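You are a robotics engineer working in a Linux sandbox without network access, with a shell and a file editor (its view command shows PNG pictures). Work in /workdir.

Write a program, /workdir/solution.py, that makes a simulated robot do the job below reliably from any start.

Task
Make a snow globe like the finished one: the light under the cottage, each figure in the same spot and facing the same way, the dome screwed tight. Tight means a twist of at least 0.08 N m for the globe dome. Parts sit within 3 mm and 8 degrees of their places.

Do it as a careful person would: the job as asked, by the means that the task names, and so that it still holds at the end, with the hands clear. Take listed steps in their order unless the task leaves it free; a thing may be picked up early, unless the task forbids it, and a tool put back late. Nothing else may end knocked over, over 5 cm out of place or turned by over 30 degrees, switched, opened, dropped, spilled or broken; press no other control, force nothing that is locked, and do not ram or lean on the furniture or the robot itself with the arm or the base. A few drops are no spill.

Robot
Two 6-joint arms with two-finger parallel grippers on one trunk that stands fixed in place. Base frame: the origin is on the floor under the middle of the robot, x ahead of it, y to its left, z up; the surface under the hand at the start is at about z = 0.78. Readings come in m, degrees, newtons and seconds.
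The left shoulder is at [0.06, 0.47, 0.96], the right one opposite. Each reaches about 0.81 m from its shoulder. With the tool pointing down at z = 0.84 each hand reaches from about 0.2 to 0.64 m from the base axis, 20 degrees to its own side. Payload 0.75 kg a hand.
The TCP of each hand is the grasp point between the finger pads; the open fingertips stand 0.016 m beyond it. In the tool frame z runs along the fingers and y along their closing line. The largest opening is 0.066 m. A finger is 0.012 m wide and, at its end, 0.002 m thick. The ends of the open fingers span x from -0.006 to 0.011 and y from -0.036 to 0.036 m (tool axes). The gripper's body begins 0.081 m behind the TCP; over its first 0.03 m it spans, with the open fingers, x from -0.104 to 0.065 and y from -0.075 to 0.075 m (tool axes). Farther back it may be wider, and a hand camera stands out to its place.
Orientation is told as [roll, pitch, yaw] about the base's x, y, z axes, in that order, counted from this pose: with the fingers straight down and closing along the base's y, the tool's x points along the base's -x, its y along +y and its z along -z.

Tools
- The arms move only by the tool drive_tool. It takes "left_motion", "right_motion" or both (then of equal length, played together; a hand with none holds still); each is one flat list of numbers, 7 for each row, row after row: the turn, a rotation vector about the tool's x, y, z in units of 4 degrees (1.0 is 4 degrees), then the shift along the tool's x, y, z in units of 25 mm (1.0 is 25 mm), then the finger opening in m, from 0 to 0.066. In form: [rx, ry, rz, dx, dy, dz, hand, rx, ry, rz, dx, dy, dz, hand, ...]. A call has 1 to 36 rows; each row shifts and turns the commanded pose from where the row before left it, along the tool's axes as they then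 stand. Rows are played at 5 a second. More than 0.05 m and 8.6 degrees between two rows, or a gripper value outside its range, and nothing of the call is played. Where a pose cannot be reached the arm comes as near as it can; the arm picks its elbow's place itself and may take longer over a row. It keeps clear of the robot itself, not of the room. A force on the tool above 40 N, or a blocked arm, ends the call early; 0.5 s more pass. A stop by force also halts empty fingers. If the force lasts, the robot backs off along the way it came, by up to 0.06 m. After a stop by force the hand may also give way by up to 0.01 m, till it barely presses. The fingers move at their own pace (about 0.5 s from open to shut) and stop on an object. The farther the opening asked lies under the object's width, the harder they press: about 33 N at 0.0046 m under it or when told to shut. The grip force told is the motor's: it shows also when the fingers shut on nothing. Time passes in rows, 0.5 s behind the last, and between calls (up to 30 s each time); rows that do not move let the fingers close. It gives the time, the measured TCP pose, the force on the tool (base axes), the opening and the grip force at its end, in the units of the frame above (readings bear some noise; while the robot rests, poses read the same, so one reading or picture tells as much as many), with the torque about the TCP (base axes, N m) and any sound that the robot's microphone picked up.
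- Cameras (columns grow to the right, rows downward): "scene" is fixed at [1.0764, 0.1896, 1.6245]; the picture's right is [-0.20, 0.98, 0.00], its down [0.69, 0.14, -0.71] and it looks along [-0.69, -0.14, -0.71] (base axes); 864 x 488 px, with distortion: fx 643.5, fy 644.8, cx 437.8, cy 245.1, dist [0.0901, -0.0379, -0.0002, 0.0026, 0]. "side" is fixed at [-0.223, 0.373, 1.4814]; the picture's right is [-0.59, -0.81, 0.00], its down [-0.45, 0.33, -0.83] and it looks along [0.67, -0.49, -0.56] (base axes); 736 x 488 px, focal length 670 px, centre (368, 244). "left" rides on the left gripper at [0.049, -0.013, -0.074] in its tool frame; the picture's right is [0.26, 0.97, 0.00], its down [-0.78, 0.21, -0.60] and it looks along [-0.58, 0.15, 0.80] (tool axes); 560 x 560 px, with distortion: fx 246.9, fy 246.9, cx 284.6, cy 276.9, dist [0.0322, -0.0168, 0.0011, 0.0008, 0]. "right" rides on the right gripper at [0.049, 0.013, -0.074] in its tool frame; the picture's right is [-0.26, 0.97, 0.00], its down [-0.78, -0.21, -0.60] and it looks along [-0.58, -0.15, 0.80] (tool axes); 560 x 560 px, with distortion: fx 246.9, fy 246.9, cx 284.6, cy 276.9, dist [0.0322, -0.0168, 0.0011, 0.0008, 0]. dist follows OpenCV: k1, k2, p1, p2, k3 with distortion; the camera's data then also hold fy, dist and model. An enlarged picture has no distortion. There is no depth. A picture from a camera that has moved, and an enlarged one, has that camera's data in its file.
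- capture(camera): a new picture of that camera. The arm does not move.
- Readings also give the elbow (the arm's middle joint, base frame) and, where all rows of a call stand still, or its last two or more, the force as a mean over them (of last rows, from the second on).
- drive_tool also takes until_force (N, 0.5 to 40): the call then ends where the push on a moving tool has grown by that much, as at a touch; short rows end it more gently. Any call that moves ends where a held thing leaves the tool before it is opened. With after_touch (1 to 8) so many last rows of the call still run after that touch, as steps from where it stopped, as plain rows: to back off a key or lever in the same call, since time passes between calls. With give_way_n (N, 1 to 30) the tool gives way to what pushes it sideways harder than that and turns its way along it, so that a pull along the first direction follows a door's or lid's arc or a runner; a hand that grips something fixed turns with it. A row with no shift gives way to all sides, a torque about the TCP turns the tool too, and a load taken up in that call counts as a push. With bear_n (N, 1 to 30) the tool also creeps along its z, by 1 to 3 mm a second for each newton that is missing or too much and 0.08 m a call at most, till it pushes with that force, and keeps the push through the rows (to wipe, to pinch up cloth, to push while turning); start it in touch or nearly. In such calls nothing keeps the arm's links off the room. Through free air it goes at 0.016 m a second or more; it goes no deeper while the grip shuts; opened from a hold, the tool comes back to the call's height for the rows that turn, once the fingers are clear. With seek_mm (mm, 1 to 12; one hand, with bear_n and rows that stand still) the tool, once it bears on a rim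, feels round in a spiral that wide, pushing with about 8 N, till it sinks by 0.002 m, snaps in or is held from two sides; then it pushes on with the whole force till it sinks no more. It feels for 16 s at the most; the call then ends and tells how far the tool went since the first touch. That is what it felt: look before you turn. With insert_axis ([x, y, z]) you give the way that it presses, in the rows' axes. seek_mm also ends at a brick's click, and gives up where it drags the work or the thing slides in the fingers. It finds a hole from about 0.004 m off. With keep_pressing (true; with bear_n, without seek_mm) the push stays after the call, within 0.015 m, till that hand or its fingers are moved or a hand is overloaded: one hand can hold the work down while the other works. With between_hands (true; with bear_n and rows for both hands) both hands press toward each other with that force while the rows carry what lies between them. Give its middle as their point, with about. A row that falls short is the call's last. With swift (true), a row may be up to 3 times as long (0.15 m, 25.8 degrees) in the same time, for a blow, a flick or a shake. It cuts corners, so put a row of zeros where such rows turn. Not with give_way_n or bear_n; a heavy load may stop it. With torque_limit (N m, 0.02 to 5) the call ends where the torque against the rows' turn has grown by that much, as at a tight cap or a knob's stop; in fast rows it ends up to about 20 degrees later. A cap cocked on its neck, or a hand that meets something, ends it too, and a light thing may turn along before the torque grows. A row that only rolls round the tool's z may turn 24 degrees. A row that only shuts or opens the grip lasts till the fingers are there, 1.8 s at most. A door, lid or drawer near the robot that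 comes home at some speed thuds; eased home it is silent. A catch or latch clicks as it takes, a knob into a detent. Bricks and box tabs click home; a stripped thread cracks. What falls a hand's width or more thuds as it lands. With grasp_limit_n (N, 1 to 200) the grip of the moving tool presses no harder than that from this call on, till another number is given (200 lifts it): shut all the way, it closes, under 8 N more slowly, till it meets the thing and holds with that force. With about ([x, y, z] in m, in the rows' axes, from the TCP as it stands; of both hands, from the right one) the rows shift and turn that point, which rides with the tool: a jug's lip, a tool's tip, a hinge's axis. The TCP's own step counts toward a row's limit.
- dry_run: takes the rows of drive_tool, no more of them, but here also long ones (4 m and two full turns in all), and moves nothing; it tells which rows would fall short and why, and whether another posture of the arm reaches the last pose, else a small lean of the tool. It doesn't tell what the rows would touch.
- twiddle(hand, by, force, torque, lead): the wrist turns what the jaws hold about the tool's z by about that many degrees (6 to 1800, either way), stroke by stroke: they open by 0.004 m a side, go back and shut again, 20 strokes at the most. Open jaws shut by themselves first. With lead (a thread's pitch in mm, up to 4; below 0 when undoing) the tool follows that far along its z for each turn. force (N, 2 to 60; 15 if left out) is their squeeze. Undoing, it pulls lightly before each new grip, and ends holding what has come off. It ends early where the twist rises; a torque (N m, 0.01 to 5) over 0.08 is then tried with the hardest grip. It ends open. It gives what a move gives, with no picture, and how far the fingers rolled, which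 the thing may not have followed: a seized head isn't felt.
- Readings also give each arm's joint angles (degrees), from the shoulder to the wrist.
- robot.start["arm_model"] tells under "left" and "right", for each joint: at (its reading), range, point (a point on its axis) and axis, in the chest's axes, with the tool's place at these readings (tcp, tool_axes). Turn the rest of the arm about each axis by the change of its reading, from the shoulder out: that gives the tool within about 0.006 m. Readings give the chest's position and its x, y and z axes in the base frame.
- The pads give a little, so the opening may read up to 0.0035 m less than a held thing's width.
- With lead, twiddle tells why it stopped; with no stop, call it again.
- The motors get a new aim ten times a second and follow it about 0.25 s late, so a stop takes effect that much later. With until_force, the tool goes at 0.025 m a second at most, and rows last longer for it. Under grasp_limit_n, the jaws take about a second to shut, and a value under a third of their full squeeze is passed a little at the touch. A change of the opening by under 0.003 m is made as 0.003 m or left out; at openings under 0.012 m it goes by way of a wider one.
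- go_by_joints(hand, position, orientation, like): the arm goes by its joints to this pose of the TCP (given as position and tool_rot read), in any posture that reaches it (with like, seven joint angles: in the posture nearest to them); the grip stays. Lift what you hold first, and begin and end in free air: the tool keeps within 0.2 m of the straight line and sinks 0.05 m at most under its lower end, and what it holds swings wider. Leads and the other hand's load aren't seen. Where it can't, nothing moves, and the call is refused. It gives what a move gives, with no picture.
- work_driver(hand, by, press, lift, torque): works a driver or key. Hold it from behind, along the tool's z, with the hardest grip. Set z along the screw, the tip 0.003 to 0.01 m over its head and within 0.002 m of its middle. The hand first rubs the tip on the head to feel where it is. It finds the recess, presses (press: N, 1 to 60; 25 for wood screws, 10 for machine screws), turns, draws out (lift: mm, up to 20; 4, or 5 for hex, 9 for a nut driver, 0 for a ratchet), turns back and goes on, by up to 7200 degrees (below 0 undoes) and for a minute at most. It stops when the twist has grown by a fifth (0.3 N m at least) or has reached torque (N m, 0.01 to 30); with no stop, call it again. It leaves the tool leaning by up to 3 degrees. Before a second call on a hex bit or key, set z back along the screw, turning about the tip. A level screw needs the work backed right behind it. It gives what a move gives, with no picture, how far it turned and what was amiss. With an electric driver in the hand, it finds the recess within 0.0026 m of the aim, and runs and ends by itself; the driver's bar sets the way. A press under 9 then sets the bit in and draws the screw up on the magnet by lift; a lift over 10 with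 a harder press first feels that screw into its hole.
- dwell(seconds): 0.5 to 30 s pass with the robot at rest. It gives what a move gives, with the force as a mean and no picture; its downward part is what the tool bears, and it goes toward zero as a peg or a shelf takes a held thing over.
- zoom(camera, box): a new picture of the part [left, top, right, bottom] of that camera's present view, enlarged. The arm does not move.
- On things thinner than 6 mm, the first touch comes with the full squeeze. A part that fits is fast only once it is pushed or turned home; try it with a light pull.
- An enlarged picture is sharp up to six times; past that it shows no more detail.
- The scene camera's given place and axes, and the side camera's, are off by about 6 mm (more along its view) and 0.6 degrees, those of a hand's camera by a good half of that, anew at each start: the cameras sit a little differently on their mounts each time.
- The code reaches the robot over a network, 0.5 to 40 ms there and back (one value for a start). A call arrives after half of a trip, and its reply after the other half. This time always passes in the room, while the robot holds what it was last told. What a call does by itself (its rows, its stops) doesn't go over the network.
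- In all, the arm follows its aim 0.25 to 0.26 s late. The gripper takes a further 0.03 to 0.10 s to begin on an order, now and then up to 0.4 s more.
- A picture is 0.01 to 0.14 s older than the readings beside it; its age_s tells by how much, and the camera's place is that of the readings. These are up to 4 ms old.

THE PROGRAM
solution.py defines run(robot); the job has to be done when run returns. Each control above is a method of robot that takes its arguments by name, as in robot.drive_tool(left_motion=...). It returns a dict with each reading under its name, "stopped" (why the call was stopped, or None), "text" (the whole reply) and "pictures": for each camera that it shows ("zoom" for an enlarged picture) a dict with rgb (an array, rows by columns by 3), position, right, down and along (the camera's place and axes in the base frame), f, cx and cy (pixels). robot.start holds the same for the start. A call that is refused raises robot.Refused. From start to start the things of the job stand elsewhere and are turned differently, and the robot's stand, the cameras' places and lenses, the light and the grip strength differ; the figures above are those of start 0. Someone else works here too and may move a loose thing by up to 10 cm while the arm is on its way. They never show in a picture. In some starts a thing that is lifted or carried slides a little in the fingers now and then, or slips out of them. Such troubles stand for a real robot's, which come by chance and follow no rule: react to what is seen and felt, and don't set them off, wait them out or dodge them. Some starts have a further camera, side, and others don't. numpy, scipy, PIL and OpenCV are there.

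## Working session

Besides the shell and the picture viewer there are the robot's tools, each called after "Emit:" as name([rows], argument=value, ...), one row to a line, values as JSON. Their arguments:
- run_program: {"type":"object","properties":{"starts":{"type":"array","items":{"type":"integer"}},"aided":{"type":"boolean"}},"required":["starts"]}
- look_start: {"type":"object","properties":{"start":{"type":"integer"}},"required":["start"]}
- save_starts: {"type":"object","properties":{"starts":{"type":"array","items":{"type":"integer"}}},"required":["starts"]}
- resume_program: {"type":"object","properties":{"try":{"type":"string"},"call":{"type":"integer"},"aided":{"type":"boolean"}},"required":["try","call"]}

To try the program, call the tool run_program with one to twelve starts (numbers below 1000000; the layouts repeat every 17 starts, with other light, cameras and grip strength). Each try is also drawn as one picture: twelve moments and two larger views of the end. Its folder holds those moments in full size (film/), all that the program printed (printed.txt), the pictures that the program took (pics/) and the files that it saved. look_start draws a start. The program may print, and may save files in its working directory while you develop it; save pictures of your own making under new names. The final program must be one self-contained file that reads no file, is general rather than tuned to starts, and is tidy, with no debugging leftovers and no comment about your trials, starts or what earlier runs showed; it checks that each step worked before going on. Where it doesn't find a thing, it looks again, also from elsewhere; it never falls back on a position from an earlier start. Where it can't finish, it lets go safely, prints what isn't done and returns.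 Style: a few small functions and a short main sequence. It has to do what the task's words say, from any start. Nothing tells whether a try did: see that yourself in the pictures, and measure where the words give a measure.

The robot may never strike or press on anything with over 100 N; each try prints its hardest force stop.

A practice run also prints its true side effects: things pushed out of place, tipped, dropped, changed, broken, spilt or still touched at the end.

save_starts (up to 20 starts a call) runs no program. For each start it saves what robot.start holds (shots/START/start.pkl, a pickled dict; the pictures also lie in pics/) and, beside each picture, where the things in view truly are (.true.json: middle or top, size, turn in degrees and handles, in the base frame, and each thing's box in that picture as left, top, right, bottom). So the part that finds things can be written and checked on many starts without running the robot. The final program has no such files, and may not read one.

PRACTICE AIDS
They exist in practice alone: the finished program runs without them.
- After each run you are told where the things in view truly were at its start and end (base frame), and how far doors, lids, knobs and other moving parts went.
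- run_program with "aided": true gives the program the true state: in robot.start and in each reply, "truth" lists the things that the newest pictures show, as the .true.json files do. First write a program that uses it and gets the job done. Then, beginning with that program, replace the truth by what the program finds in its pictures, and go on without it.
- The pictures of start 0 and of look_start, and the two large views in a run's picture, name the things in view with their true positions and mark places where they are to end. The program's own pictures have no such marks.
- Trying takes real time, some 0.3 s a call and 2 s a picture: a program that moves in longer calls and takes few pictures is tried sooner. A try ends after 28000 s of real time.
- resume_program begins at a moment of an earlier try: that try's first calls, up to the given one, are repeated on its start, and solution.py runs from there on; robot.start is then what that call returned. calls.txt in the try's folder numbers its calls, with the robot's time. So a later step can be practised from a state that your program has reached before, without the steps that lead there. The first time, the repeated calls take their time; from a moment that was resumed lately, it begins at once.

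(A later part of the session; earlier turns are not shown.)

View /workdir/dev/m1.png

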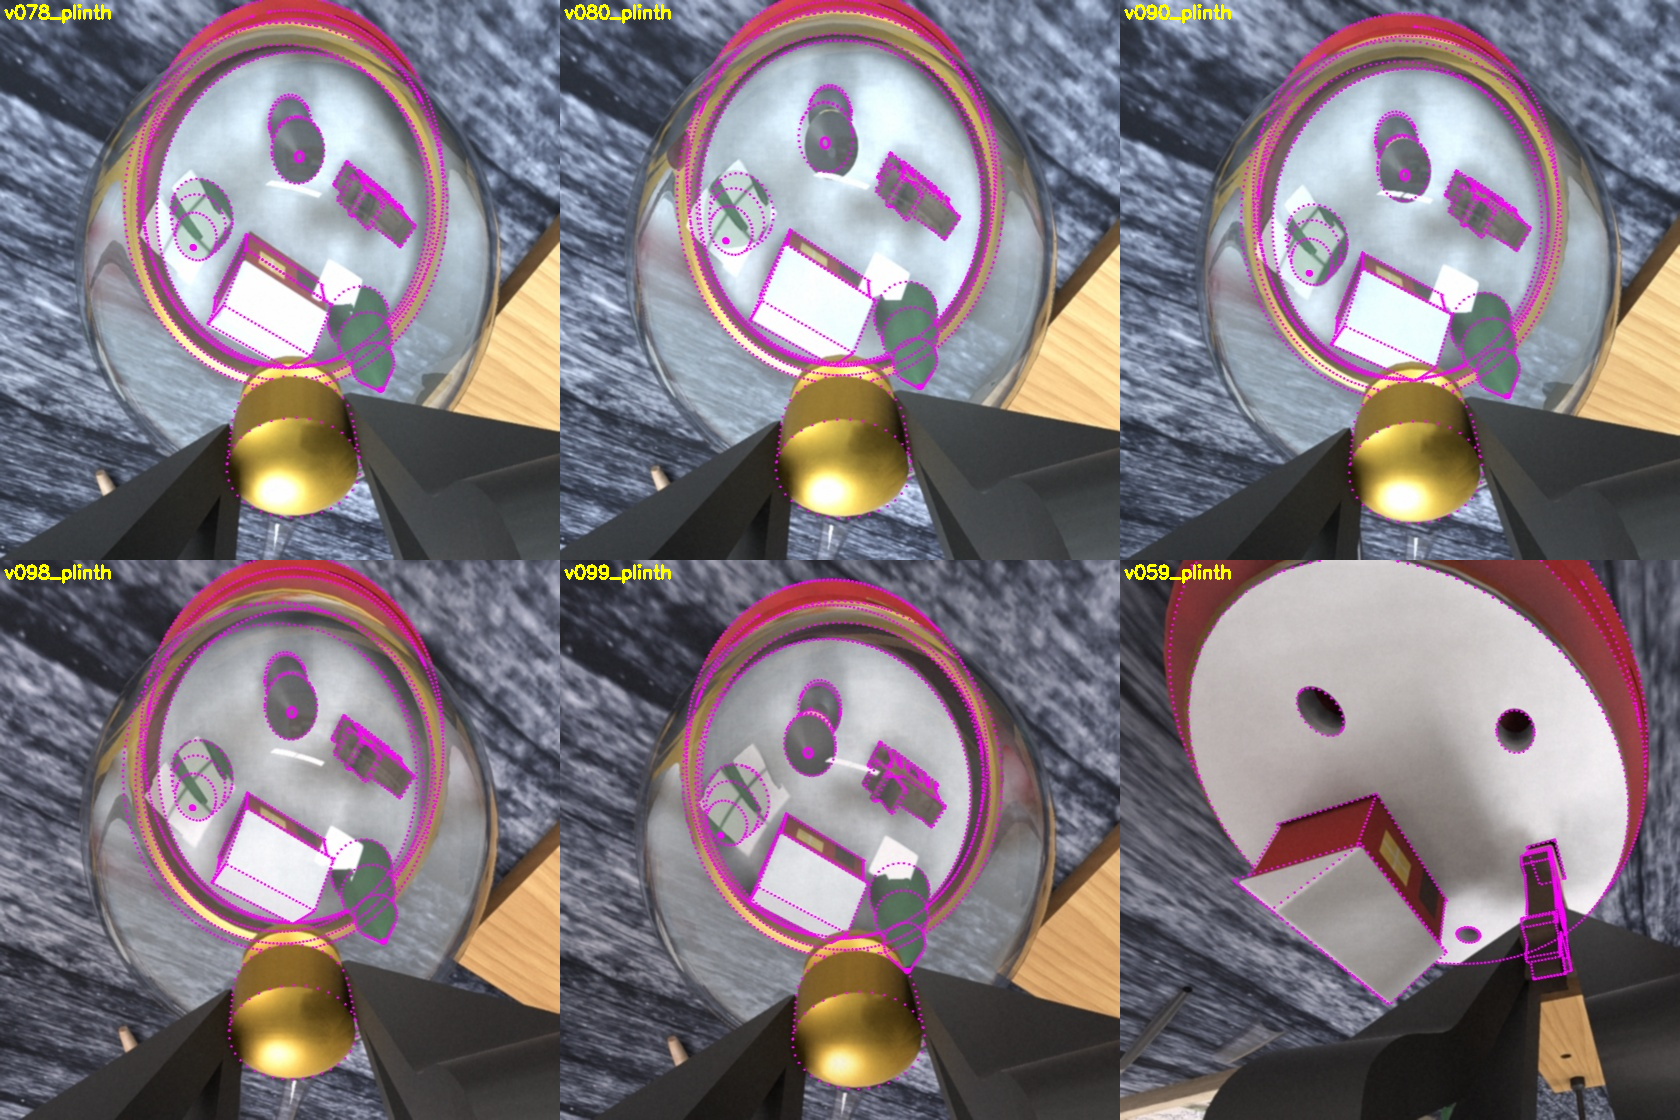

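```bash
cd /workdir && ls src dev && wc -l src/*.py && cat src/a_geom.py src/b_view.py
```

```text
dev:
__pycache__
build.py
cam0.py
col.pkl
collect.py
core.py
core_old.py
data.py
dv.py
ed.py
emu.py
ex.py
full.py
harness.py
kin.pkl
last.sh
lib0.py
m1.png
m3.png
mont.py
pecks.sh
plot.py
res.sh
shapes0.py
sol_aided.py
sv.py
t1.py
t10.py
t11.py
t12.py
t13.py
t14.py
t15.py
t16.py
t17.py
t18.py
t19.py
t2.py
t20.py
t21.py
t22.py
t23.py
t24.py
t25.py
t25b.py
t26.py
t27.py
t28.py
t3.py
t4.py
t5.py
t6.py
t7.py
t8.py
t9.py
truth.txt
v.png
x1.py
x2.py

src:
a_geom.py
b_view.py
c_kin.py
d_arm.py
e_plan.py
f_bench.py
g_skills.py
h_main.py
  189 src/a_geom.py
  184 src/b_view.py
   34 src/c_kin.py
  158 src/d_arm.py
  160 src/e_plan.py
  186 src/f_bench.py
  238 src/g_skills.py
   75 src/h_main.py
 1224 total
import collections
import itertools
import operator

import cv2
import numpy as np
from scipy.spatial import ConvexHull
from scipy.spatial.transform import Rotation

MM, TABLE = 0.001, 0.78
X, Y, Z = np.eye(3)
inv = np.linalg.inv
norm = np.linalg.norm
first = operator.itemgetter(0)


# ---------------------------------------------------------------- poses (4 x 4 matrices)

def pose(p=(0, 0, 0), R=np.eye(3)):
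    T = np.eye(4)
    T[:3, :3], T[:3, 3] = R, p
    return T


def turn(axis, degrees):
    return pose(R=cv2.Rodrigues(np.radians(degrees) * np.asarray(axis, float))[0])


def raised(T, height):
    return pose(height * Z) @ T


def rotvec(T):
    return Rotation.from_matrix(T[:3, :3]).as_rotvec()


def place(T, points):
    return points @ T[:3, :3].T + T[:3, 3]


def unit(v):
    return v / (norm(v, axis=-1, keepdims=True) + 1e-12)


def nudged(T, step):
    """T shifted by step[:3] and turned about its own origin by step[3:], in outer axes."""
    return pose(T[:3, 3] + step[:3], cv2.Rodrigues(np.array(step[3:], float))[0] @ T[:3, :3])


def step_to(A, B):
    return np.r_[B[:3, 3] - A[:3, 3], rotvec(B @ inv(A))]


def angle(a, b):
    return np.degrees(np.arccos(np.clip(unit(a) @ unit(b), -1, 1)))


def heading(v):
    return np.degrees(np.arctan2(v[1], v[0]))


# ---------------------------------------------------------------- shapes

class Shape:
    """A body made of convex pieces (colour, corners in mm), with points along its edges."""

    def __init__(self, *pieces, spacing=0.8):
        self.pieces, self.planes, rows = pieces, [], []
        for k, (_, corners) in enumerate(pieces):
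            hull = ConvexHull(np.array(corners, float) * MM)
            faces = hull.equations
            self.planes.append(faces[np.unique(faces.round(5), axis=0, return_index=True)[1]])
            for i, c in itertools.product(range(len(faces)), range(3)):
                j = hull.neighbors[i, c]
                if j > i and faces[i, :3] @ faces[j, :3] < 0.99999:
                    a, b = hull.points[np.delete(hull.simplices[i], c)]
                    n = max(1, round(norm(b - a) / (spacing * MM)))
                    rows += [[*(a + (b - a) * (s + 0.5) / n), *unit(b - a), *faces[i, :3], *faces[j, :3], k]
                             for s in range(n)]
        rows = np.array(rows)
        colours = np.array([colour for colour, _ in pieces])[rows[:, 12].astype(int)]
        seam = np.zeros(len(rows), bool)
        for (colour, _), planes in zip(pieces, self.planes):
            for one, other in (rows[:, 6:9], rows[:, 9:12]), (rows[:, 9:12], rows[:, 6:9]):
                seam |= (colours == colour) & (depth(planes, rows[:, :3] + (0.4 * one - 0.1 * other) * MM) < 0)
        self.points, self.along, self.left, self.right = np.split(rows[~seam, :12], 4, axis=1)
        self.colours = colours[~seam]
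        self.corners = np.vstack([corners for _, corners in pieces]) * MM
        self.middle = (self.corners.min(0) + self.corners.max(0)) / 2
        self.radius = norm(self.corners - self.middle, axis=1).max()

    def hides(self, eye, points):
        """Which of the points (own frame) cannot be seen from the eye."""
        hidden = np.zeros(len(points), bool)
        for planes in self.planes:
            start = planes[:, :3] @ eye[:, None] + planes[:, 3:] + 0.03 * MM
            rate = planes[:, :3] @ (points - eye).T
            at = -start / np.where(abs(rate) < 1e-12, 1e-12, rate)
            hidden |= np.where(rate < 0, at, 0).max(0) < np.where(rate >= 0, at, 1).min(0).clip(max=1)
        return hidden

    def outline(self, T, eye, others=()):
        """The visible edges at pose T: points, outward and lengthwise directions, colours, and which are creases."""
        own_eye = place(inv(T), eye)
        ray = self.points - own_eye
        a, b = (ray * self.left).sum(1), (ray * self.right).sum(1)
        crease = (a < 0) & (b < 0) & ((self.left * self.right).sum(1) < 0.75)
        keep = np.flatnonzero((a * b < 0) | crease)
        keep = keep[~self.hides(own_eye, self.points[keep])]
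        for shape, U in others:
            keep = keep[~shape.hides(place(inv(U), eye), place(inv(U) @ T, self.points[keep]))]
        out = unit(np.cross(self.along[keep], ray[keep]))
        out *= np.sign((out * (self.left + self.right)[keep]).sum(1) + 1e-9)[:, None]
        return (place(T, self.points[keep]), out @ T[:3, :3].T, self.along[keep] @ T[:3, :3].T,
                self.colours[keep], crease[keep])


def depth(planes, points):
    """Roughly how far the points lie outside a convex piece (below 0: inside)."""
    return (points @ planes[:, :3].T + planes[:, 3]).max(-1)


def lathe(*rings, at=(0, 0), sides=36):
    a = np.linspace(0, 2 * np.pi, sides, endpoint=False)
    return np.vstack([np.c_[at[0] + r * np.cos(a), at[1] + r * np.sin(a), z + 0 * a] for r, z in rings])


def hoop(inner, outer, height, sides=48):
    corners = lathe((inner, 0), (inner, height), (outer, 0), (outer, height), sides=sides).reshape(4, sides, 3)
    return [corners[:, [k - 1, k]].reshape(-1, 3) for k in range(sides)]


def box(xs, ys, zs):
    return np.array(list(itertools.product(xs, ys, zs)))


def slab(half, *xz):
    return np.array([(x, y, z) for x, z in xz for y in (-half, half)])


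def fir(*tiers):
    return Shape(("tan", lathe((3.2, 0), (4, 0.8), (4, 9.5))), ("tan", lathe((8, 9.5), (8, 19.5))),
                 *[("green", lathe((r, z), (r, z + 3), (top_r, top_z))) for r, z, top_r, top_z in tiers])


FINGER = np.array([[16, 0, 9.3, 0, 1.85], [-25, -14.5, 17.7, 3.9, 19.3], [-75, -22, 34, 3, 32]])  # z, x span, y span


def fingers(gap, stages=2):
    """The two fingers in the tool's frame; with one stage, only their well-known outer ends."""
    cuts = [[box((a, b), side * (gap / MM / 2 + np.array([c, d])), [z]) for z, a, b, c, d in FINGER] for side in (-1, 1)]
    return Shape(*[("black", np.vstack(cut[k:k + 2])) for cut in cuts for k in range(stages)], spacing=stages ** 4)


DEER_SIDE = [
    [(-11.4, 13.3), (-8.4, 13.3), (-7.7, 24.3), (-10.5, 24.3)], [(-6.4, 13.3), (-3.6, 13.3), (-4.1, 24.3), (-6.7, 24.3)],
    [(1.2, 13.3), (4.1, 13.3), (4.3, 24.3), (1.6, 24.3)], [(6.5, 13.3), (9.3, 13.3), (8.3, 24.3), (5.5, 24.3)],
    [(-10.5, 24.1), (8.3, 24.3), (9.5, 28.8), (8.8, 31.1), (4.6, 33.2), (-7.7, 32.8), (-10.7, 30.3), (-11.3, 27.8)],
    [(4.6, 33.2), (7.3, 39.6), (10.3, 40), (10.7, 35.6), (8.8, 31.1)],
    [(10.3, 40), (14.7, 38.8), (15.5, 36.9), (14.2, 35.1), (10.7, 35.6)],
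    [(3.8, 46.5), (4.9, 47.1), (8.7, 40.8), (7.3, 39.6)], [(11.1, 46.6), (12.3, 46.1), (10.3, 40), (8.7, 40.8)],
    [(-14, 32.7), (-13, 33.9), (-9.4, 31.8), (-11, 29.8)]]
SHAPES = {
    "light": Shape(("white", lathe((7.2, 0), (8, 0.8), (8, 16))), ("yellow", lathe((4, 16), (4, 21), (2, 24)))),
    "cottage": Shape(("red", box((-18, 18), (-14, 14), (0, 26))),
                     ("white", np.vstack([box((-19, 19), (-16, 16), (26, 26.4)), box((-19, 19), [0], [41])]))),
    "tall fir": fir((12.9, 19.5, 7.05, 38.17), (10.57, 38.17, 4.56, 56.83), (7.69, 56.83, 0.7, 75.5)),
    "small fir": fir((10.91, 19.5, 5.95, 30.83), (8.93, 30.83, 3.87, 42.17), (6.55, 42.17, 0.6, 53.5)),
    "lantern": Shape(("black", lathe((3.2, 0), (4, 0.8), (4, 9.5))), ("black", lathe((7, 9.5), (7, 17.5), (3, 20.5))),
                     ("black", lathe((3, 20.5), (3, 48.5))), ("yellow", lathe((6, 48.5), (6, 57.5))),
                     ("black", lathe((7, 57.5), (7, 59.5), (1, 65.5)))),
    "deer": Shape(("brown", box((-7, 7), (-4, 4), (0, 9.5))), ("brown", box((-13, 13), (-4, 4), (9.5, 13.4))),
                  *[("brown", slab(4, *corners)) for corners in DEER_SIDE]),
    "board": Shape(("wood", box((-85, 85), (-62.5, 62.5), (0, 16))), spacing=3),
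    "dome": Shape(*[("gold", arc) for arc in hoop(55.6, 60, 11.2)],
                  ("gold", lathe((13.1, 123.4), (13.1, 137.3), (7, 141))), spacing=2),
    "plinth": Shape(("red", lathe((66, 0), (66, 5), sides=72)), ("red", lathe((63, 5), (63, 10), (61, 25), sides=72)),
                    ("white", lathe((54.05, 35.9), (54.05, 36), sides=72)),
                    *[("hole", lathe((4.25, 36), (4.25, 36.02), at=at, sides=24)) for at in ((-36, 8), (36, 8), (22, -30))],
                    ("hole", box((-21.25, -6.75), (-32.25, -23.75), (36, 36.02))),
                    ("white", box((-18.4, 18.4), (7.6, 36.4), (36, 36.02))), spacing=1.5),
}
SEATS = {  # where each part's foot belongs in the plinth's frame, as in the finished globe
    "light": (0, 22, 25), "cottage": (0, 22, 32), "tall fir": (-36, 8, 26.5), "small fir": (36, 8, 26.5),
    "deer": (-14, -28, 26.5), "lantern": (22, -30, 26.5), "dome": (0, 0, 25)}
RIMS = {"light": 7, "cottage": 4, "dome": 11}      # how deep each goes into the plinth (mm); pegs go 9.5 mm deep
THREAD, PITCH = 6.5 * MM, 4 * MM                   # how high above its seat the loose dome rests, and its way in one turn
SHAPES["sample"] = Shape(*SHAPES["plinth"].pieces[:2], ("gold", lathe((60, 25), (60, 36.2), sides=48)),
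                         ("white", lathe((54, 36.2), (54, 36.3))), ("gold", SHAPES["dome"].pieces[-1][1] + 25 * Z), spacing=2)


# ---------------------------------------------------------------- pictures and pose fitting

TINTS = {  # ln(red / green), ln(blue / green), how far each may be off, and the range of brightness
    "white": (0, 0, 0.08, 0.1, 110, 999), "black": (0.04, -0.03, 0.18, 0.2, 1, 110), "hole": (0, 0, 9, 9, 1, 170),
    "red": (0.95, -0.03, 0.55, 0.2, 25, 999), "green": (-0.42, -0.33, 0.27, 0.26, 9, 999),
    "yellow": (0.12, -0.72, 0.16, 0.33, 80, 999), "gold": (0.15, -0.6, 0.16, 0.35, 45, 999),
    "tan": (0.13, -0.26, 0.12, 0.15, 45, 999), "pane": (0.1, -0.56, 0.18, 0.42, 60, 999),
    "brown": (0.3, -0.32, 0.26, 0.33, 9, 175), "wood": (0.2, -0.34, 0.12, 0.2, 55, 999)}


class View:
    """One picture with its camera, whose pose is `frame`."""

    def __init__(self, picture):
        self.rgb = cv2.GaussianBlur(np.asarray(picture["rgb"], np.float32), (0, 0), 0.7)
        self.frame = pose(picture["position"], np.c_[picture["right"], picture["down"], picture["along"]])
        self.f = np.array([picture["f"], picture.get("fy", picture["f"])])
        self.centre = np.array([picture["cx"], picture["cy"]])
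        self.k1, self.k2 = picture.get("dist", (0, 0))[:2]
        self.size = np.array(self.rgb.shape[1::-1])
        self.tints = {}

    @property
    def eye(self):
        return self.frame[:3, 3]

    def pixels(self, points):
        x, y, z = np.tensordot(self.frame[:3, :3], points - self.eye, (0, -1))
        z = z.clip(0.005)
        r = ((x * x + y * y) / (z * z)).clip(max=3)
        scale = (1 + self.k1 * r + self.k2 * r * r) / z
        return np.stack([self.centre[0] + self.f[0] * scale * x, self.centre[1] + self.f[1] * scale * y], -1)

    def pixel_size(self, point):
        return max((point - self.eye) @ self.frame[:3, 2], 0.02) / self.f[0]

    def shows(self, points, margin=2):
        uv = self.pixels(points)
        return ((uv > margin) & (uv < self.size - 1 - margin)).all(-1)

    def sample(self, image, points, border=cv2.BORDER_CONSTANT):
        """The image's values at a two-dimensional array of points in space."""
        uv = self.pixels(points).astype(np.float32) - 0.5
        return cv2.remap(image, uv[..., 0], uv[..., 1], cv2.INTER_LINEAR, borderMode=border)

    def tint(self, colour):
        """For each pixel: how well it suits the colour (0 to 1), and its own colour on a scale where 1 is a clear step."""
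        if colour not in self.tints:
            u, v, du, dv, dark, bright = TINTS[colour]
            r, g, b = np.log(self.rgb + 8).transpose(2, 0, 1)
            light = self.rgb.max(2) + 1
            miss = ((r - g - u) / du) ** 2 + ((b - g - v) / dv) ** 2
            suits = 1 / (1 + miss ** 3 + (dark / light) ** 8 + (light / bright) ** 8)
            self.tints[colour] = np.dstack([suits, np.sqrt(self.rgb) / 3])
        return self.tints[colour]


def enlarged(robot, camera, view, points, margin):
    """A new picture of the part of the camera's view that holds the points, with a margin (m) round them."""
    uv = view.pixels(points).clip(0, view.size)
    span = np.ptp(uv, axis=0) + 2 * margin / view.pixel_size(points.mean(0))
    half = view.size * np.clip((span / view.size).max(), 1 / 6, 1) / 2
    centre = ((uv.min(0) + uv.max(0)) / 2).clip(half, view.size - half)
    return robot.zoom(camera=camera, box=np.r_[centre - half, centre + half].round().tolist())["pictures"]["zoom"]


def pasted(pictures, size, scale):
    """One view, enlarged by scale, made of several pictures of the same camera."""
    whole = {key: value * scale if key in ("f", "cx", "cy") else value for key, value in pictures[0].items()}
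    canvas = np.zeros((round(size[1] * scale), round(size[0] * scale), 3), np.uint8)
    for part in pictures:
        s = whole["f"] / part["f"]
        shift = [whole[c] - s * part[c] + (s - 1) / 2 for c in ("cx", "cy")]
        cv2.warpAffine(part["rgb"], np.c_[s * np.eye(2), shift], canvas.shape[1::-1], canvas, borderMode=cv2.BORDER_TRANSPARENT)
    return View({**whole, "rgb": canvas})


def grid(reach, step, a=X, b=Y):
    s = np.arange(-round(reach / step), round(reach / step) + 1) * step
    return (s[:, None, None] * a + s[:, None] * b).reshape(-1, 3)


def match(view, shape, poses, shifts, grain, others=()):
    """Of all the poses, each shifted in all the ways, the one whose outline best parts its colours from the rest."""
    best = 0.0, poses[0]
    for T in poses:
        points, out, _, colours, crease = shape.outline(T, view.eye, others)
        score, total = np.zeros(len(shifts)), 0
        for colour in set(colours[~crease]):
            k = np.flatnonzero((colours == colour) & ~crease)
            weight, k = min(len(k), 40) ** 0.5, k[::len(k) // 40 + 1]
            inner, outer = (view.sample(view.tint(colour), points[k] + s * out[k] + shifts[:, None]) for s in (-grain, grain))
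            contrast = np.sqrt((inner - outer) ** 2 @ np.ones(4, np.float32)).clip(max=1)
            score += weight * np.log(0.02 + (inner[..., 0] * (0.2 + 0.8 * contrast)).mean(1))
            total += weight
        if total and np.exp(score.max() / total) > best[0]:
            best = np.exp(score.max() / total), pose(shifts[score.argmax()]) @ T
    return best


def edge_candidates(view, outline, reach):
    """For each outline point, offsets (m) of the picture's edges across it, and how well each suits."""
    points, out, along, colours, crease = outline
    pixel = view.pixel_size(points.mean(0))
    n = int(np.clip(reach / pixel, 4, 80)) + 3
    offsets = np.arange(-n, n + 1) * pixel
    across = points[:, None] + out[:, None] * offsets[:, None]
    rgb = np.mean([view.sample(view.rgb, across + s * pixel * along[:, None], cv2.BORDER_REPLICATE) for s in (-1.5, 0, 1.5)], 0)
    slope = norm(rgb[:, 2:] - rgb[:, :-2], axis=2) / np.sqrt(rgb[:, 1:-1].mean(2) + 20)
    before, mid, after = slope[:, 1:-3], slope[:, 2:-2], slope[:, 3:-1]
    shift = 0.5 * (before - after) / np.minimum(before - 2 * mid + after, -1e-6)
    sharp = (mid - 0.5 * (slope[:, :-4] + slope[:, 4:])).clip(0) * ((mid > before) & (mid >= after))
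    tint = np.zeros(across.shape[:2])
    for colour in set(colours):
        tint[colours == colour] = view.sample(view.tint(colour), across[colours == colour])[..., 0]
    inner, outer = tint[:, :-6], tint[:, 6:]
    suits = np.where(crease[:, None], np.maximum(inner, outer), inner * (1 - 0.3 * outer))
    return offsets[3:-3] + pixel * shift.clip(-0.5, 0.5), sharp ** 2 / (sharp ** 2 + 0.3 ** 2) * (0.1 + 0.9 * suits), pixel


def refine(view, shape, T, spread, reach=2 * MM, others=()):
    """Fit the shape's pose to the picture's edges. `spread` is how far T may be off (mm x 3, degrees x 3).
    Gives the pose and the share of its outline that was found."""
    start, share = T, 0.0
    prior = np.diag((np.array(spread) * np.r_[MM, MM, MM, np.radians([1, 1, 1])]) ** -2.0)
    for width in reach * np.array([1, 0.6, 0.3, 0.12, 0.05]):
        outline = shape.outline(T, view.eye, others)
        outline = [a[view.shows(outline[0])] for a in outline]
        points, out, crease = outline[0], outline[1], outline[4]
        if (~crease).sum() < 12:
            return start, 0.0
        offsets, weight, pixel = edge_candidates(view, outline, 2 * width)
        J = np.c_[out, np.cross(points - T[:3, 3], out)]
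        step, drift = np.zeros(6), step_to(start, T)
        for sigma in np.maximum(width * np.linspace(0.7, 0.35, 6), 0.8 * pixel):
            w = weight * np.exp(-0.5 * ((offsets - (J @ step)[:, None]) / sigma) ** 2)
            w /= (w.sum(1, keepdims=True) + 0.15) * (sigma + 0.1 * MM) ** 2 * len(points) / 100
            step = np.linalg.solve(J.T @ (J * w.sum(1)[:, None]) + prior, J.T @ (w * offsets).sum(1) - prior @ drift)
        T = nudged(T, step)
        near = abs(offsets - (J @ step)[:, None]) < pixel + 0.15 * MM
        share = (weight * near).max(1)[~crease].mean()
    return T, share


# ---------------------------------------------------------------- finding things

Kind = collections.namedtuple("Kind", "colour grain yaws lying")
KINDS = {  # telling colour, search step, yaws to try, and how else it may lie (turns about its x and y)
    "sample": Kind("gold", 2.5 * MM, [0], []),
    "plinth": Kind("white", 2.5 * MM, range(0, 360, 6), []),
    "dome": Kind("gold", 2.5 * MM, [0], []),
    "board": Kind("wood", 3 * MM, range(0, 180, 6), []),
    "cottage": Kind("red", 1.5 * MM, range(0, 180, 10), [(137.4, 0), (85.6, 0), (0, 87.8)]),
    "tall fir": Kind("green", 1.5 * MM, [0], [(0, 97.1)]),
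    "small fir": Kind("green", 1.5 * MM, [0], [(0, 99.9)]),
    "lantern": Kind("yellow", 1.2 * MM, [0], [(0, 90)]),
    "deer": Kind("brown", 1.2 * MM, range(0, 360, 10), [(90, 0), (-90, 0)]),
    "light": Kind("yellow", 1.2 * MM, [0], [(0, 90)])}


def resting(name, xy, level, lying=(0, 0), yaw=0):
    """The pose of a thing that rests at this level with its middle over xy."""
    T = turn(Z, yaw) @ turn(X, lying[0]) @ turn(Y, lying[1])
    corners = place(T, SHAPES[name].corners)
    return pose([*(xy - place(T, SHAPES[name].middle)[:2]), level - corners[:, 2].min()]) @ T


def facing(view, T):
    """The cottage's pose, turned round if the long wall in view shows that the window is on its other side."""
    for U in (T, T @ turn(Z, 180)):
        window = place(U, np.array([7, -14, 14]) * MM + grid(4 * MM, MM, X, Z))
        if unit(window[0] - view.eye) @ U[:3, 1] > 0.22:
            pane, wall = (view.sample(view.tint(colour), window[None])[..., 0].mean() for colour in ("pane", "red"))
            if pane > 0.3 or wall > 0.6:
                return U if pane > 0.3 else U @ turn(Z, 180)
    return T


def spun(name, T, degrees):
    """The thing's pose turned about the upright through its middle."""
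    middle = place(T, SHAPES[name].middle)
    return pose(middle) @ turn(Z, degrees) @ pose(-middle) @ T
```

```bash
cd /workdir && cat src/c_kin.py src/d_arm.py src/e_plan.py
```

```text
# ---------------------------------------------------------------- arm kinematics

UPPER, FOREARM, HAND, WIDEST = 0.3059, 0.3, 0.2, 0.066
LIMITS = np.array([[-170, -170, 26, -130, 12, -168], [170, -11, 150, 130, 122, 168]])      # well inside the joints' ranges
SPAN = 0.5945                      # the wrist's distance from the shoulder with the elbow a little past its limit
DOWN = np.diag([-1.0, 1, -1, 1])
ALONG_HAND = pose(R=[[0, 0, 1], [0, 1, 0], [-1, 0, 0]])


def forward(shoulder, q):
    """The tool's pose for the angles (degrees) of waist, upper arm, elbow, forearm roll, wrist and hand roll."""
    return (pose(shoulder) @ turn(Z, q[0]) @ turn(Y, q[1]) @ pose(X * UPPER) @ turn(Y, q[2]) @ pose(X * FOREARM)
            @ turn(X, q[3]) @ turn(Y, q[4]) @ turn(X, q[5]) @ pose(X * HAND) @ ALONG_HAND)


def inverse(shoulder, T):
    """The joint angles for one or many tool poses, and the wrist's distance from the shoulder."""
    wrist = T[..., :3, 3] - HAND * T[..., :3, 2] - shoulder
    span = norm(wrist, axis=-1)
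    waist = np.arctan2(wrist[..., 1], wrist[..., 0])
    elbow = np.arccos(((span ** 2 - UPPER ** 2 - FOREARM ** 2) / (2 * UPPER * FOREARM)).clip(-1, 1))
    upper = -np.arcsin(wrist[..., 2] / span) - np.arctan2(FOREARM * np.sin(elbow), UPPER + FOREARM * np.cos(elbow))
    fore = Rotation.from_euler("ZY", np.stack([waist, upper + elbow], -1)).as_matrix()
    W = np.swapaxes(fore, -1, -2) @ T[..., :3, :3] @ ALONG_HAND[:3, :3].T
    q = [waist, upper, elbow, np.arctan2(W[..., 1, 0], -W[..., 2, 0]), np.arccos(W[..., 0, 0].clip(-1, 1)),
         np.arctan2(W[..., 0, 1], W[..., 0, 2])]
    return np.degrees(np.stack(q, -1)), span


def tool_pose(position, yaw, lean=0.0):
    """Fingers down, turned by yaw and leaning forward (away from the camera's side) by lean."""
    return pose(position) @ turn(Z, yaw) @ turn(Y, -lean) @ DOWN


# ---------------------------------------------------------------- one arm

class Trouble(Exception):
    """A step did not work out."""


LAG = np.array([[-0.12, -1.6, -0.7, -0.25, -0.4, -0.2],     # command minus reading of a joint that turns down
                [0.12, 0.6, 0.45, 0.2, 0.25, 0.2]])          # and of one that turns up, in degrees
GIVE = np.array([1, 1, 1, 3, 3, 3])                         # how soft the joints are, one against another


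class Arm:
    """Steers one arm by its joints, making up for their friction and for the errors of their readings."""

    def __init__(self, robot, side):
        self.robot, self.side = robot, side
        chest = pose(robot.start["chest position"], np.transpose(robot.start["chest axes"]))
        self.base = place(chest, np.array(robot.start["arm_model"][side]["point"][1]))
        self.shoulder = self.base.copy()                        # where it is in the scene camera's reckoning
        self.offsets = np.zeros(6)                              # true minus read joint angles
        self.doubt = np.diag([1.0, 0.7, 0.7, 2.5, 2.0, 1.5]) ** 2
        self.camera_shift = np.zeros(3)                         # true minus given place, in tool axes
        self.way = np.zeros(6, int)
        self.trim = np.zeros(3)                                 # how far beyond a pose it has to aim
        self.opening = WIDEST
        self.load, self.held = None, None                       # the part in the fingers and its pose in the tool's frame
        self.ready = False
        self.note(robot.start)
        self.aim = self.read.copy()
        self.lens = View(robot.start["pictures"][side])
        self.mount = inv(self.tool) @ self.lens.frame

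    def note(self, reply):
        R = Rotation.from_euler("xyz", reply[self.side + "_tool_rot"], degrees=True).as_matrix()
        self.read = inverse(self.base, pose(reply[self.side + "_position"], R) @ DOWN)[0]
        self.gap = reply[self.side + "_grip_width"]
        self.reply = reply

    @property
    def joints(self):
        return self.read + self.offsets

    @property
    def tool(self):
        return forward(self.shoulder, self.joints)

    def solve(self, T):
        """The joint angles for a pose, which is drawn in toward the shoulder if it lies too far off."""
        wrist = T[:3, 3] - HAND * T[:3, 2] - self.shoulder
        share = np.sqrt(max(SPAN ** 2 - wrist[2] ** 2, 0.01)) / norm(wrist[:2])
        return inverse(self.shoulder, pose(wrist * [1, 1, 0] * min(share - 1, 0)) @ T)[0]

    def screens(self):
        """What the hand hides from its camera."""
        return [(fingers(self.gap), self.tool)] + ([(SHAPES[self.load], self.tool @ self.held)] if self.load else [])

    def play(self, aims, pace=1.0, **options):
        """Lead the command through these joint angles; a stop by the robot raises Trouble."""
        rows = []
        for aim in aims:
            line = [forward(self.shoulder, q) for q in np.linspace(self.aim, aim, 9)]
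            steps = np.array([step_to(a, b) for a, b in zip(line, line[1:])])
            count = 8 * max(norm(steps[:, :3], axis=1).max() / 0.04, norm(steps[:, 3:], axis=1).max() / 0.14) / pace
            line = [forward(self.shoulder, q) for q in np.linspace(self.aim, aim, int(count) + 2)]
            for step in (inv(a) @ b for a, b in zip(line, line[1:])):
                rows.append([*np.degrees(rotvec(step)) / 4, *step[:3, 3] / 0.025, self.opening])
            self.aim = np.array(aim)
        for k in range(0, len(rows), 36):
            motion = {self.side + "_motion": np.ravel(rows[k:k + 36]).tolist()}
            self.note(self.robot.drive_tool(**motion, **options))
            if self.reply["stopped"] or "out of reach" in self.reply["text"]:
                self.aim = self.read.copy()
                raise Trouble(f"the {self.side} arm was stopped: {self.reply['stopped'] or 'out of reach'}")

    def follow(self, path, pace=1.0):
        """Go from the first of these true joint angles through the rest, taking up each joint's friction before it turns."""
        aims, here = [], path[0] - self.offsets
        for there in np.clip(path[1:], LIMITS[0] - 4, LIMITS[1] + 4) - self.offsets:
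            self.way = np.where(abs(there - here) > 0.03, there > here, self.way).astype(int)
            lag = LAG[self.way, range(6)]
            if abs(here + lag - (aims or [self.aim])[-1]).max() > 0.2:
                aims.append(here + lag)
            aims.append(there + lag)
            here = there
        self.play(aims + aims[-1:], pace)

    def glide(self, *stops, pace=0.4):
        """Go through these poses in straight lines."""
        start = pose(self.trim) @ self.tool
        path = [self.solve(start)]
        for T in stops:
            T = pose(self.trim) @ T
            step = step_to(start, T)
            shares = np.linspace(0, 1, int(norm(step[:3]) / 0.02) + 2)[1:]
            path += [self.solve(nudged(start, s * step)) for s in shares]
            start = T
        self.follow(path, pace)

    def alight(self, T, within, tries=5, hop=6 * MM):
        """Come down to a pose in free air, again and again until the tool rests near enough to it."""
        for _ in range(tries):
            self.glide(raised(T, hop), T, pace=0.15)
            miss = (T - self.tool)[:3, 3]
            self.trim = (self.trim + 0.6 * miss).clip(-7 * MM, np.array([7, 7, 14]) * MM)
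            if norm(miss * [1, 1, 0.45]) < within:
                return

    def press(self, depth):
        """Push straight down on what the tool rests on, as if to go this much deeper. Gives the joint angles aimed at."""
        here = self.solve(pose(self.trim) @ self.tool)
        lever = np.array([(self.tool - forward(self.shoulder, self.joints + e))[2, 3] for e in 0.1 * np.eye(6)]) / 0.1
        there = here + depth * GIVE * lever / (GIVE @ lever ** 2)
        self.follow([here, there], pace=0.2)
        return there

    def grip(self, opening, **options):
        self.opening = float(np.clip(opening, 0, WIDEST))
        self.play([self.aim] * 3, **options)

    def relax(self):
        """Stop pushing in any direction."""
        self.play([self.read + LAG.mean(0)])

    def look(self, points, margin):
        """A picture from the hand's camera, enlarged round the points."""
        camera = self.tool @ pose(self.camera_shift)
        self.lens.frame = camera @ self.mount
        view = View(enlarged(self.robot, self.side, self.lens, points, margin))
        view.frame = camera @ inv(forward(self.base, self.read)) @ view.frame
        return view

    def find_fingers(self):
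        """Learn where the camera truly sits from how it sees the fingers."""
        shots, fits = [], []
        for opening in (0.042, 0.054, WIDEST):
            self.grip(opening)
            view = self.look(self.tool[None, :3, 3], 0.055)
            view.frame = inv(self.tool) @ view.frame
            shots.append((view, fingers(self.gap, 1)))
        spread, (right, down, along) = (4, 4, 4, 0.3, 0.3, 0.3), view.frame[:3, :3].T
        for shot, distance in itertools.product(shots, np.arange(-10, 11, 2.5) * MM):
            T = match(*shot, [pose(distance * along)], grid(12 * MM, MM, right, down), MM)[1]
            fits.append(refine(*shot, T, spread, 2 * MM))
        best = max(fits, key=lambda fit: fit[1])[0]
        self.camera_shift -= np.median([refine(*shot, best, spread, MM)[0][:3, 3] for shot in shots], 0)

    def calibrate(self, T):
        """Learn the joints' offsets from a thing, seen at pose T, that truly stands level on the table."""
        own = inv(self.tool) @ T
        miss = lambda q: (forward(self.shoulder, q) @ own)[[0, 1, 2], [2, 2, 3]] - [0, 0, TABLE]
        H = np.array([miss(self.joints + 0.1 * e) - miss(self.joints) for e in np.eye(6)]).T / 0.1
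        self.doubt += 0.1 ** 2 * np.eye(6)
        gain = self.doubt @ H.T @ inv(H @ self.doubt @ H.T + np.diag([0.005, 0.005, 0.5 * MM]) ** 2)
        self.offsets -= gain @ miss(self.joints)
        self.doubt -= gain @ H @ self.doubt
        return self.tool @ own


# ---------------------------------------------------------------- planning

RISE, PLAY = 85 * MM, 12 * MM      # how high the hand hovers over its work, and how much wider than a part it opens
RELAY = 6.0                        # what setting a part down on the way costs
ROUND = ("light", "tall fir", "small fir", "lantern", "dome")
GLASS = Shape(*[("glass", lathe((r, 0), (r, z), sides=18)) for r, z in ((61, 92), (52, 108), (38, 122))], spacing=99)
BODY = np.array([[x, y, -98, 19] for x in np.linspace(-88, 52, 6) for y in np.linspace(-58, 58, 5)]
                + [[0, 0, z, 42] for z in (-140, -170, -200)] + [[49, 0, -80, 20]]) * MM


class Room:
    """The things as a height map that tells how much free space there is beside any point."""

    def __init__(self, bodies):
        self.prisms = [place(T, np.array(corners) * MM) for shape, T in bodies for _, corners in shape.pieces]
        height = np.full((900, 450), TABLE, np.float32)
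        for corners in sorted(self.prisms, key=lambda c: c[:, 2].max()):
            cv2.fillConvexPoly(height, cv2.convexHull(self.cells(corners)), round(corners[:, 2].max(), 3))
        self.levels = np.unique(height)
        self.gaps = np.array([np.uint8(2 * cv2.distanceTransform(np.uint8(height < level), cv2.DIST_L2, 3).clip(0, 125))
                              for level in [*self.levels, 9]])

    @staticmethod
    def cells(points):
        return np.round((points[..., :2] + [0, 0.9]) / (2 * MM)).clip(0, [449, 899]).astype(np.int32)

    def clearance(self, centres, radii, headroom):
        """The least gap (mm) beside any ball of each set of balls."""
        cell = self.cells(centres)
        level = np.searchsorted(self.levels, centres[..., 2] - radii - headroom)
        return (self.gaps[level, cell[..., 1], cell[..., 0]] - radii / MM).min(-1)


def arm_balls(arm, tools, gap, load=np.zeros((0, 3))):
    """Balls that cover fingers, hand, forearm and load at each of the tool's poses."""
    balls = [*BODY, *np.c_[load, np.zeros(len(load))]]
    for z in (16, 13, 9, 4, -2, -9, -17, -25, -40, -55, -70):
        a, b, c, d = (np.interp(-z, -FINGER[:, 0], column) for column in FINGER[:, 1:].T)
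        r = (d - c) / 2
        balls += [np.array([x, side * (gap / MM / 2 + c + r), min(z, 16 - r), r]) * MM
                  for x in np.linspace(a + r, b - r, 3) for side in (-1, 1)]
    balls = np.array(balls)
    waist, upper = np.radians(inverse(arm.shoulder, tools)[0][:, :2].T)
    elbow = arm.shoulder + UPPER * np.c_[np.cos(waist) * np.cos(upper), np.sin(waist) * np.cos(upper), -np.sin(upper)]
    wrist = tools[:, :3, 3] - HAND * tools[:, :3, 2]
    forearm = np.linspace(elbow, wrist, 7, axis=1)
    hand = balls[:, :3] @ tools[:, :3, :3].transpose(0, 2, 1) + tools[:, None, :3, 3]
    return np.concatenate([hand, forearm], 1), np.r_[balls[:, 3], [35 * MM] * 7]


def strain(arm, room, tools, gap, heights=(0, 1, 0.5, 0.25, 0.1)):
    """How awkward each tool pose is, with the way straight up from it; infinite where it cannot be had."""
    cost = np.zeros(len(tools))
    for height in heights:
        k = np.flatnonzero(np.isfinite(cost))
        poses = raised(tools[k], height * RISE)
        q = inverse(arm.shoulder, poses)[0] if len(k) else np.zeros((0, 6))
        slack = np.minimum(q - LIMITS[0], LIMITS[1] - q).min(1)
        cost[k[slack <= 0]] = np.inf
        k, poses, slack = k[slack > 0], poses[slack > 0], slack[slack > 0]
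        if len(k) == 0:
            break
        free = room.clearance(*arm_balls(arm, poses, gap), 0.5 * MM)
        cost[k] = np.maximum(cost[k], np.where(free > 1.5, 8 / (slack + 2) + 12 / free.clip(1), np.inf))
    return cost


def lean_cost(tools):
    """How far from its best lean each tool pose is; infinite where it lies too flat."""
    lean = np.degrees(np.arctan2(-tools[..., 2, 0], -tools[..., 2, 2]))
    return np.where((abs(tools[..., 2, 1]) < 0.25) & (abs(lean) < 72), ((lean - 10) / 28) ** 2, np.inf)


def travel(arm, room, goal):
    """Swing the arm to the pose `goal`, no higher than it takes to pass over everything."""
    load = place(arm.held, SHAPES[arm.load].corners[::3]) if arm.load else np.zeros((0, 3))
    ends = [arm.joints, arm.solve(goal)]
    for height in np.arange(min(arm.tool[2, 3], goal[2, 3]), 1.2, 0.015):
        over = [arm.solve(raised(T, max(height - T[2, 3], 0))) for T in (arm.tool, goal)]
        over = [(q + (end - q + 180) // 360 * 360).clip(LIMITS[0] - 4, LIMITS[1] + 4) for q, end in zip(over, ends)]
        tools = np.array([forward(arm.shoulder, q) for q in np.linspace(*over, 40)])
        if room.clearance(*arm_balls(arm, tools, max(arm.gap, arm.opening), load), 10 * MM).min() > 15:
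            break
    arm.follow([ends[0], *np.repeat(over, 2, axis=0), ends[1]], pace=0.6 if arm.load else 1.0)
    arm.aim += 0.4 * (arm.read + LAG[arm.way, range(6)] - arm.aim)      # the reckoning of the command drifts otherwise


GRIPS = {  # the closing line's direction, the width across it, and the x and z at which the pads go (mm)
    "light": [(0, 16, 0, 13)], "cottage": [(90, 38, 0, 22), (0, 31, 0, 22), (90, 36, 0, 11)],
    "tall fir": [(0, 25.8, 0, 20)], "small fir": [(0, 21.8, 0, 20)], "lantern": [(0, 14, 0, 17)],
    "deer": [(0, 8, -1, 30), (90, 21, -1, 25)], "dome": [(0, 26.2, 0, 129)]}
Move = collections.namedtuple("Move", "arm grasp width start goal final")


def grasp_pose(x, z, yaw, lean, beyond=5, across=3):
    """The tool's pose in a part's frame, with the finger tips reaching `beyond` mm past the point (x, 0, z)."""
    return tool_pose(np.array([x, 0, z]) * MM, yaw, lean) @ pose(np.array([-across, 0, beyond - 16]) * MM)


def grasps(name):
    """All the ways to hold a part: the tool's poses in its frame, the widths held, and how poor a hold each is."""
    flips = [0] if name in ROUND else [0, 180]
    rows = [(grasp_pose(x, z, yaw + flip, lean, beyond), width * MM, 2.0 * rank + 2.0 * (beyond < 5))
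            for rank, (yaw, width, x, z) in enumerate(GRIPS[name])
            for flip, lean, beyond in itertools.product(flips, range(-180, 180, 10), (5, 1.5))]
    return [np.array(column) for column in zip(*rows)]


def access(arm, room, name, rests):
    """For each resting pose and each grasp: the least cost, and the turn about a round part's axis that gives it."""
    holds, widths, _ = grasps(name)
    spins = np.array([turn(Z, a) for a in (range(0, 360, 15) if name in ROUND else [0])])
    tools = np.array(rests)[:, None, None] @ (spins @ holds[:, None])
    cost = lean_cost(tools)
    for width in set(widths):
        k = np.isfinite(cost) & (widths == width)[:, None]
        cost[k] += strain(arm, room, tools[k], width + PLAY)
    return cost.min(2), spins[cost.argmin(2)]


def relays(room, name):
    """Poses in which a part may be set down among the other things, to be taken again in another way."""
    (near, right, _), (far, left, _) = np.vstack(room.prisms).min(0), np.vstack(room.prisms).max(0)
    spots = [p for p in itertools.product(np.arange(near + 0.02, far - 0.03, 0.04), np.arange(right + 0.1, left + 0.1, 0.04))
             if room.clearance(np.array([[*p, TABLE]]), 0, -MM) > min(SHAPES[name].radius / MM, 60) + 15]
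    ways = [(lying, yaw) for lying in [(0, 0), *KINDS[name].lying]
            for yaw in ([0] if name in ROUND and lying == (0, 0) else range(0, 360, 45))]
    return [resting(name, np.array(spot), TABLE, *way) for spot in spots for way in ways]


def easiest(arm, room, goals):
    """Of these poses for the held part, the one that the arm brings it to most easily, or None."""
    spins = [turn(Z, a) for a in (range(0, 360, 15) if arm.load in ROUND else [0])]
    goals = np.array([goal @ spin for goal in goals for spin in spins])
    tools = goals @ inv(arm.held)
    cost = strain(arm, room, tools, arm.gap + PLAY) + lean_cost(tools)
    return goals[cost.argmin()] if np.isfinite(cost.min()) else None


def plan(arms, room, name, start, seat):
    """The first move of the easiest way that takes a part to its seat, by way of the table if need be."""
    holds, widths, poorness = grasps(name)
    rests = [start, raised(seat, 5 * MM if name == "light" else 0)]
    for direct in (True, False):
        rests += [] if direct else relays(room, name)
        costs, spins = (np.array(a) for a in zip(*[access(arm, room, name, rests) for arm in arms]))
        to_go = np.where(np.arange(len(rests)) == 1, 0, np.inf)
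        for _ in range(4):
            onward = costs + poorness + to_go[:, None]
            to_go[2:] = (costs + onward.min(1, keepdims=True)).min((0, 2))[2:] + RELAY
        total = costs[:, 0] + onward.min(1)
        if total.min() < RELAY + 2:
            break
    if not np.isfinite(total.min()):
        raise Trouble(f"neither hand has a way to bring the {name} to its place")
    a, g = np.unravel_index(total.argmin(), total.shape)
    n = onward[a, :, g].argmin()
    return Move(arms[a], holds[g], widths[g], start @ spins[a, 0, g], (seat if n == 1 else rests[n]) @ spins[a, n, g], n == 1)
```

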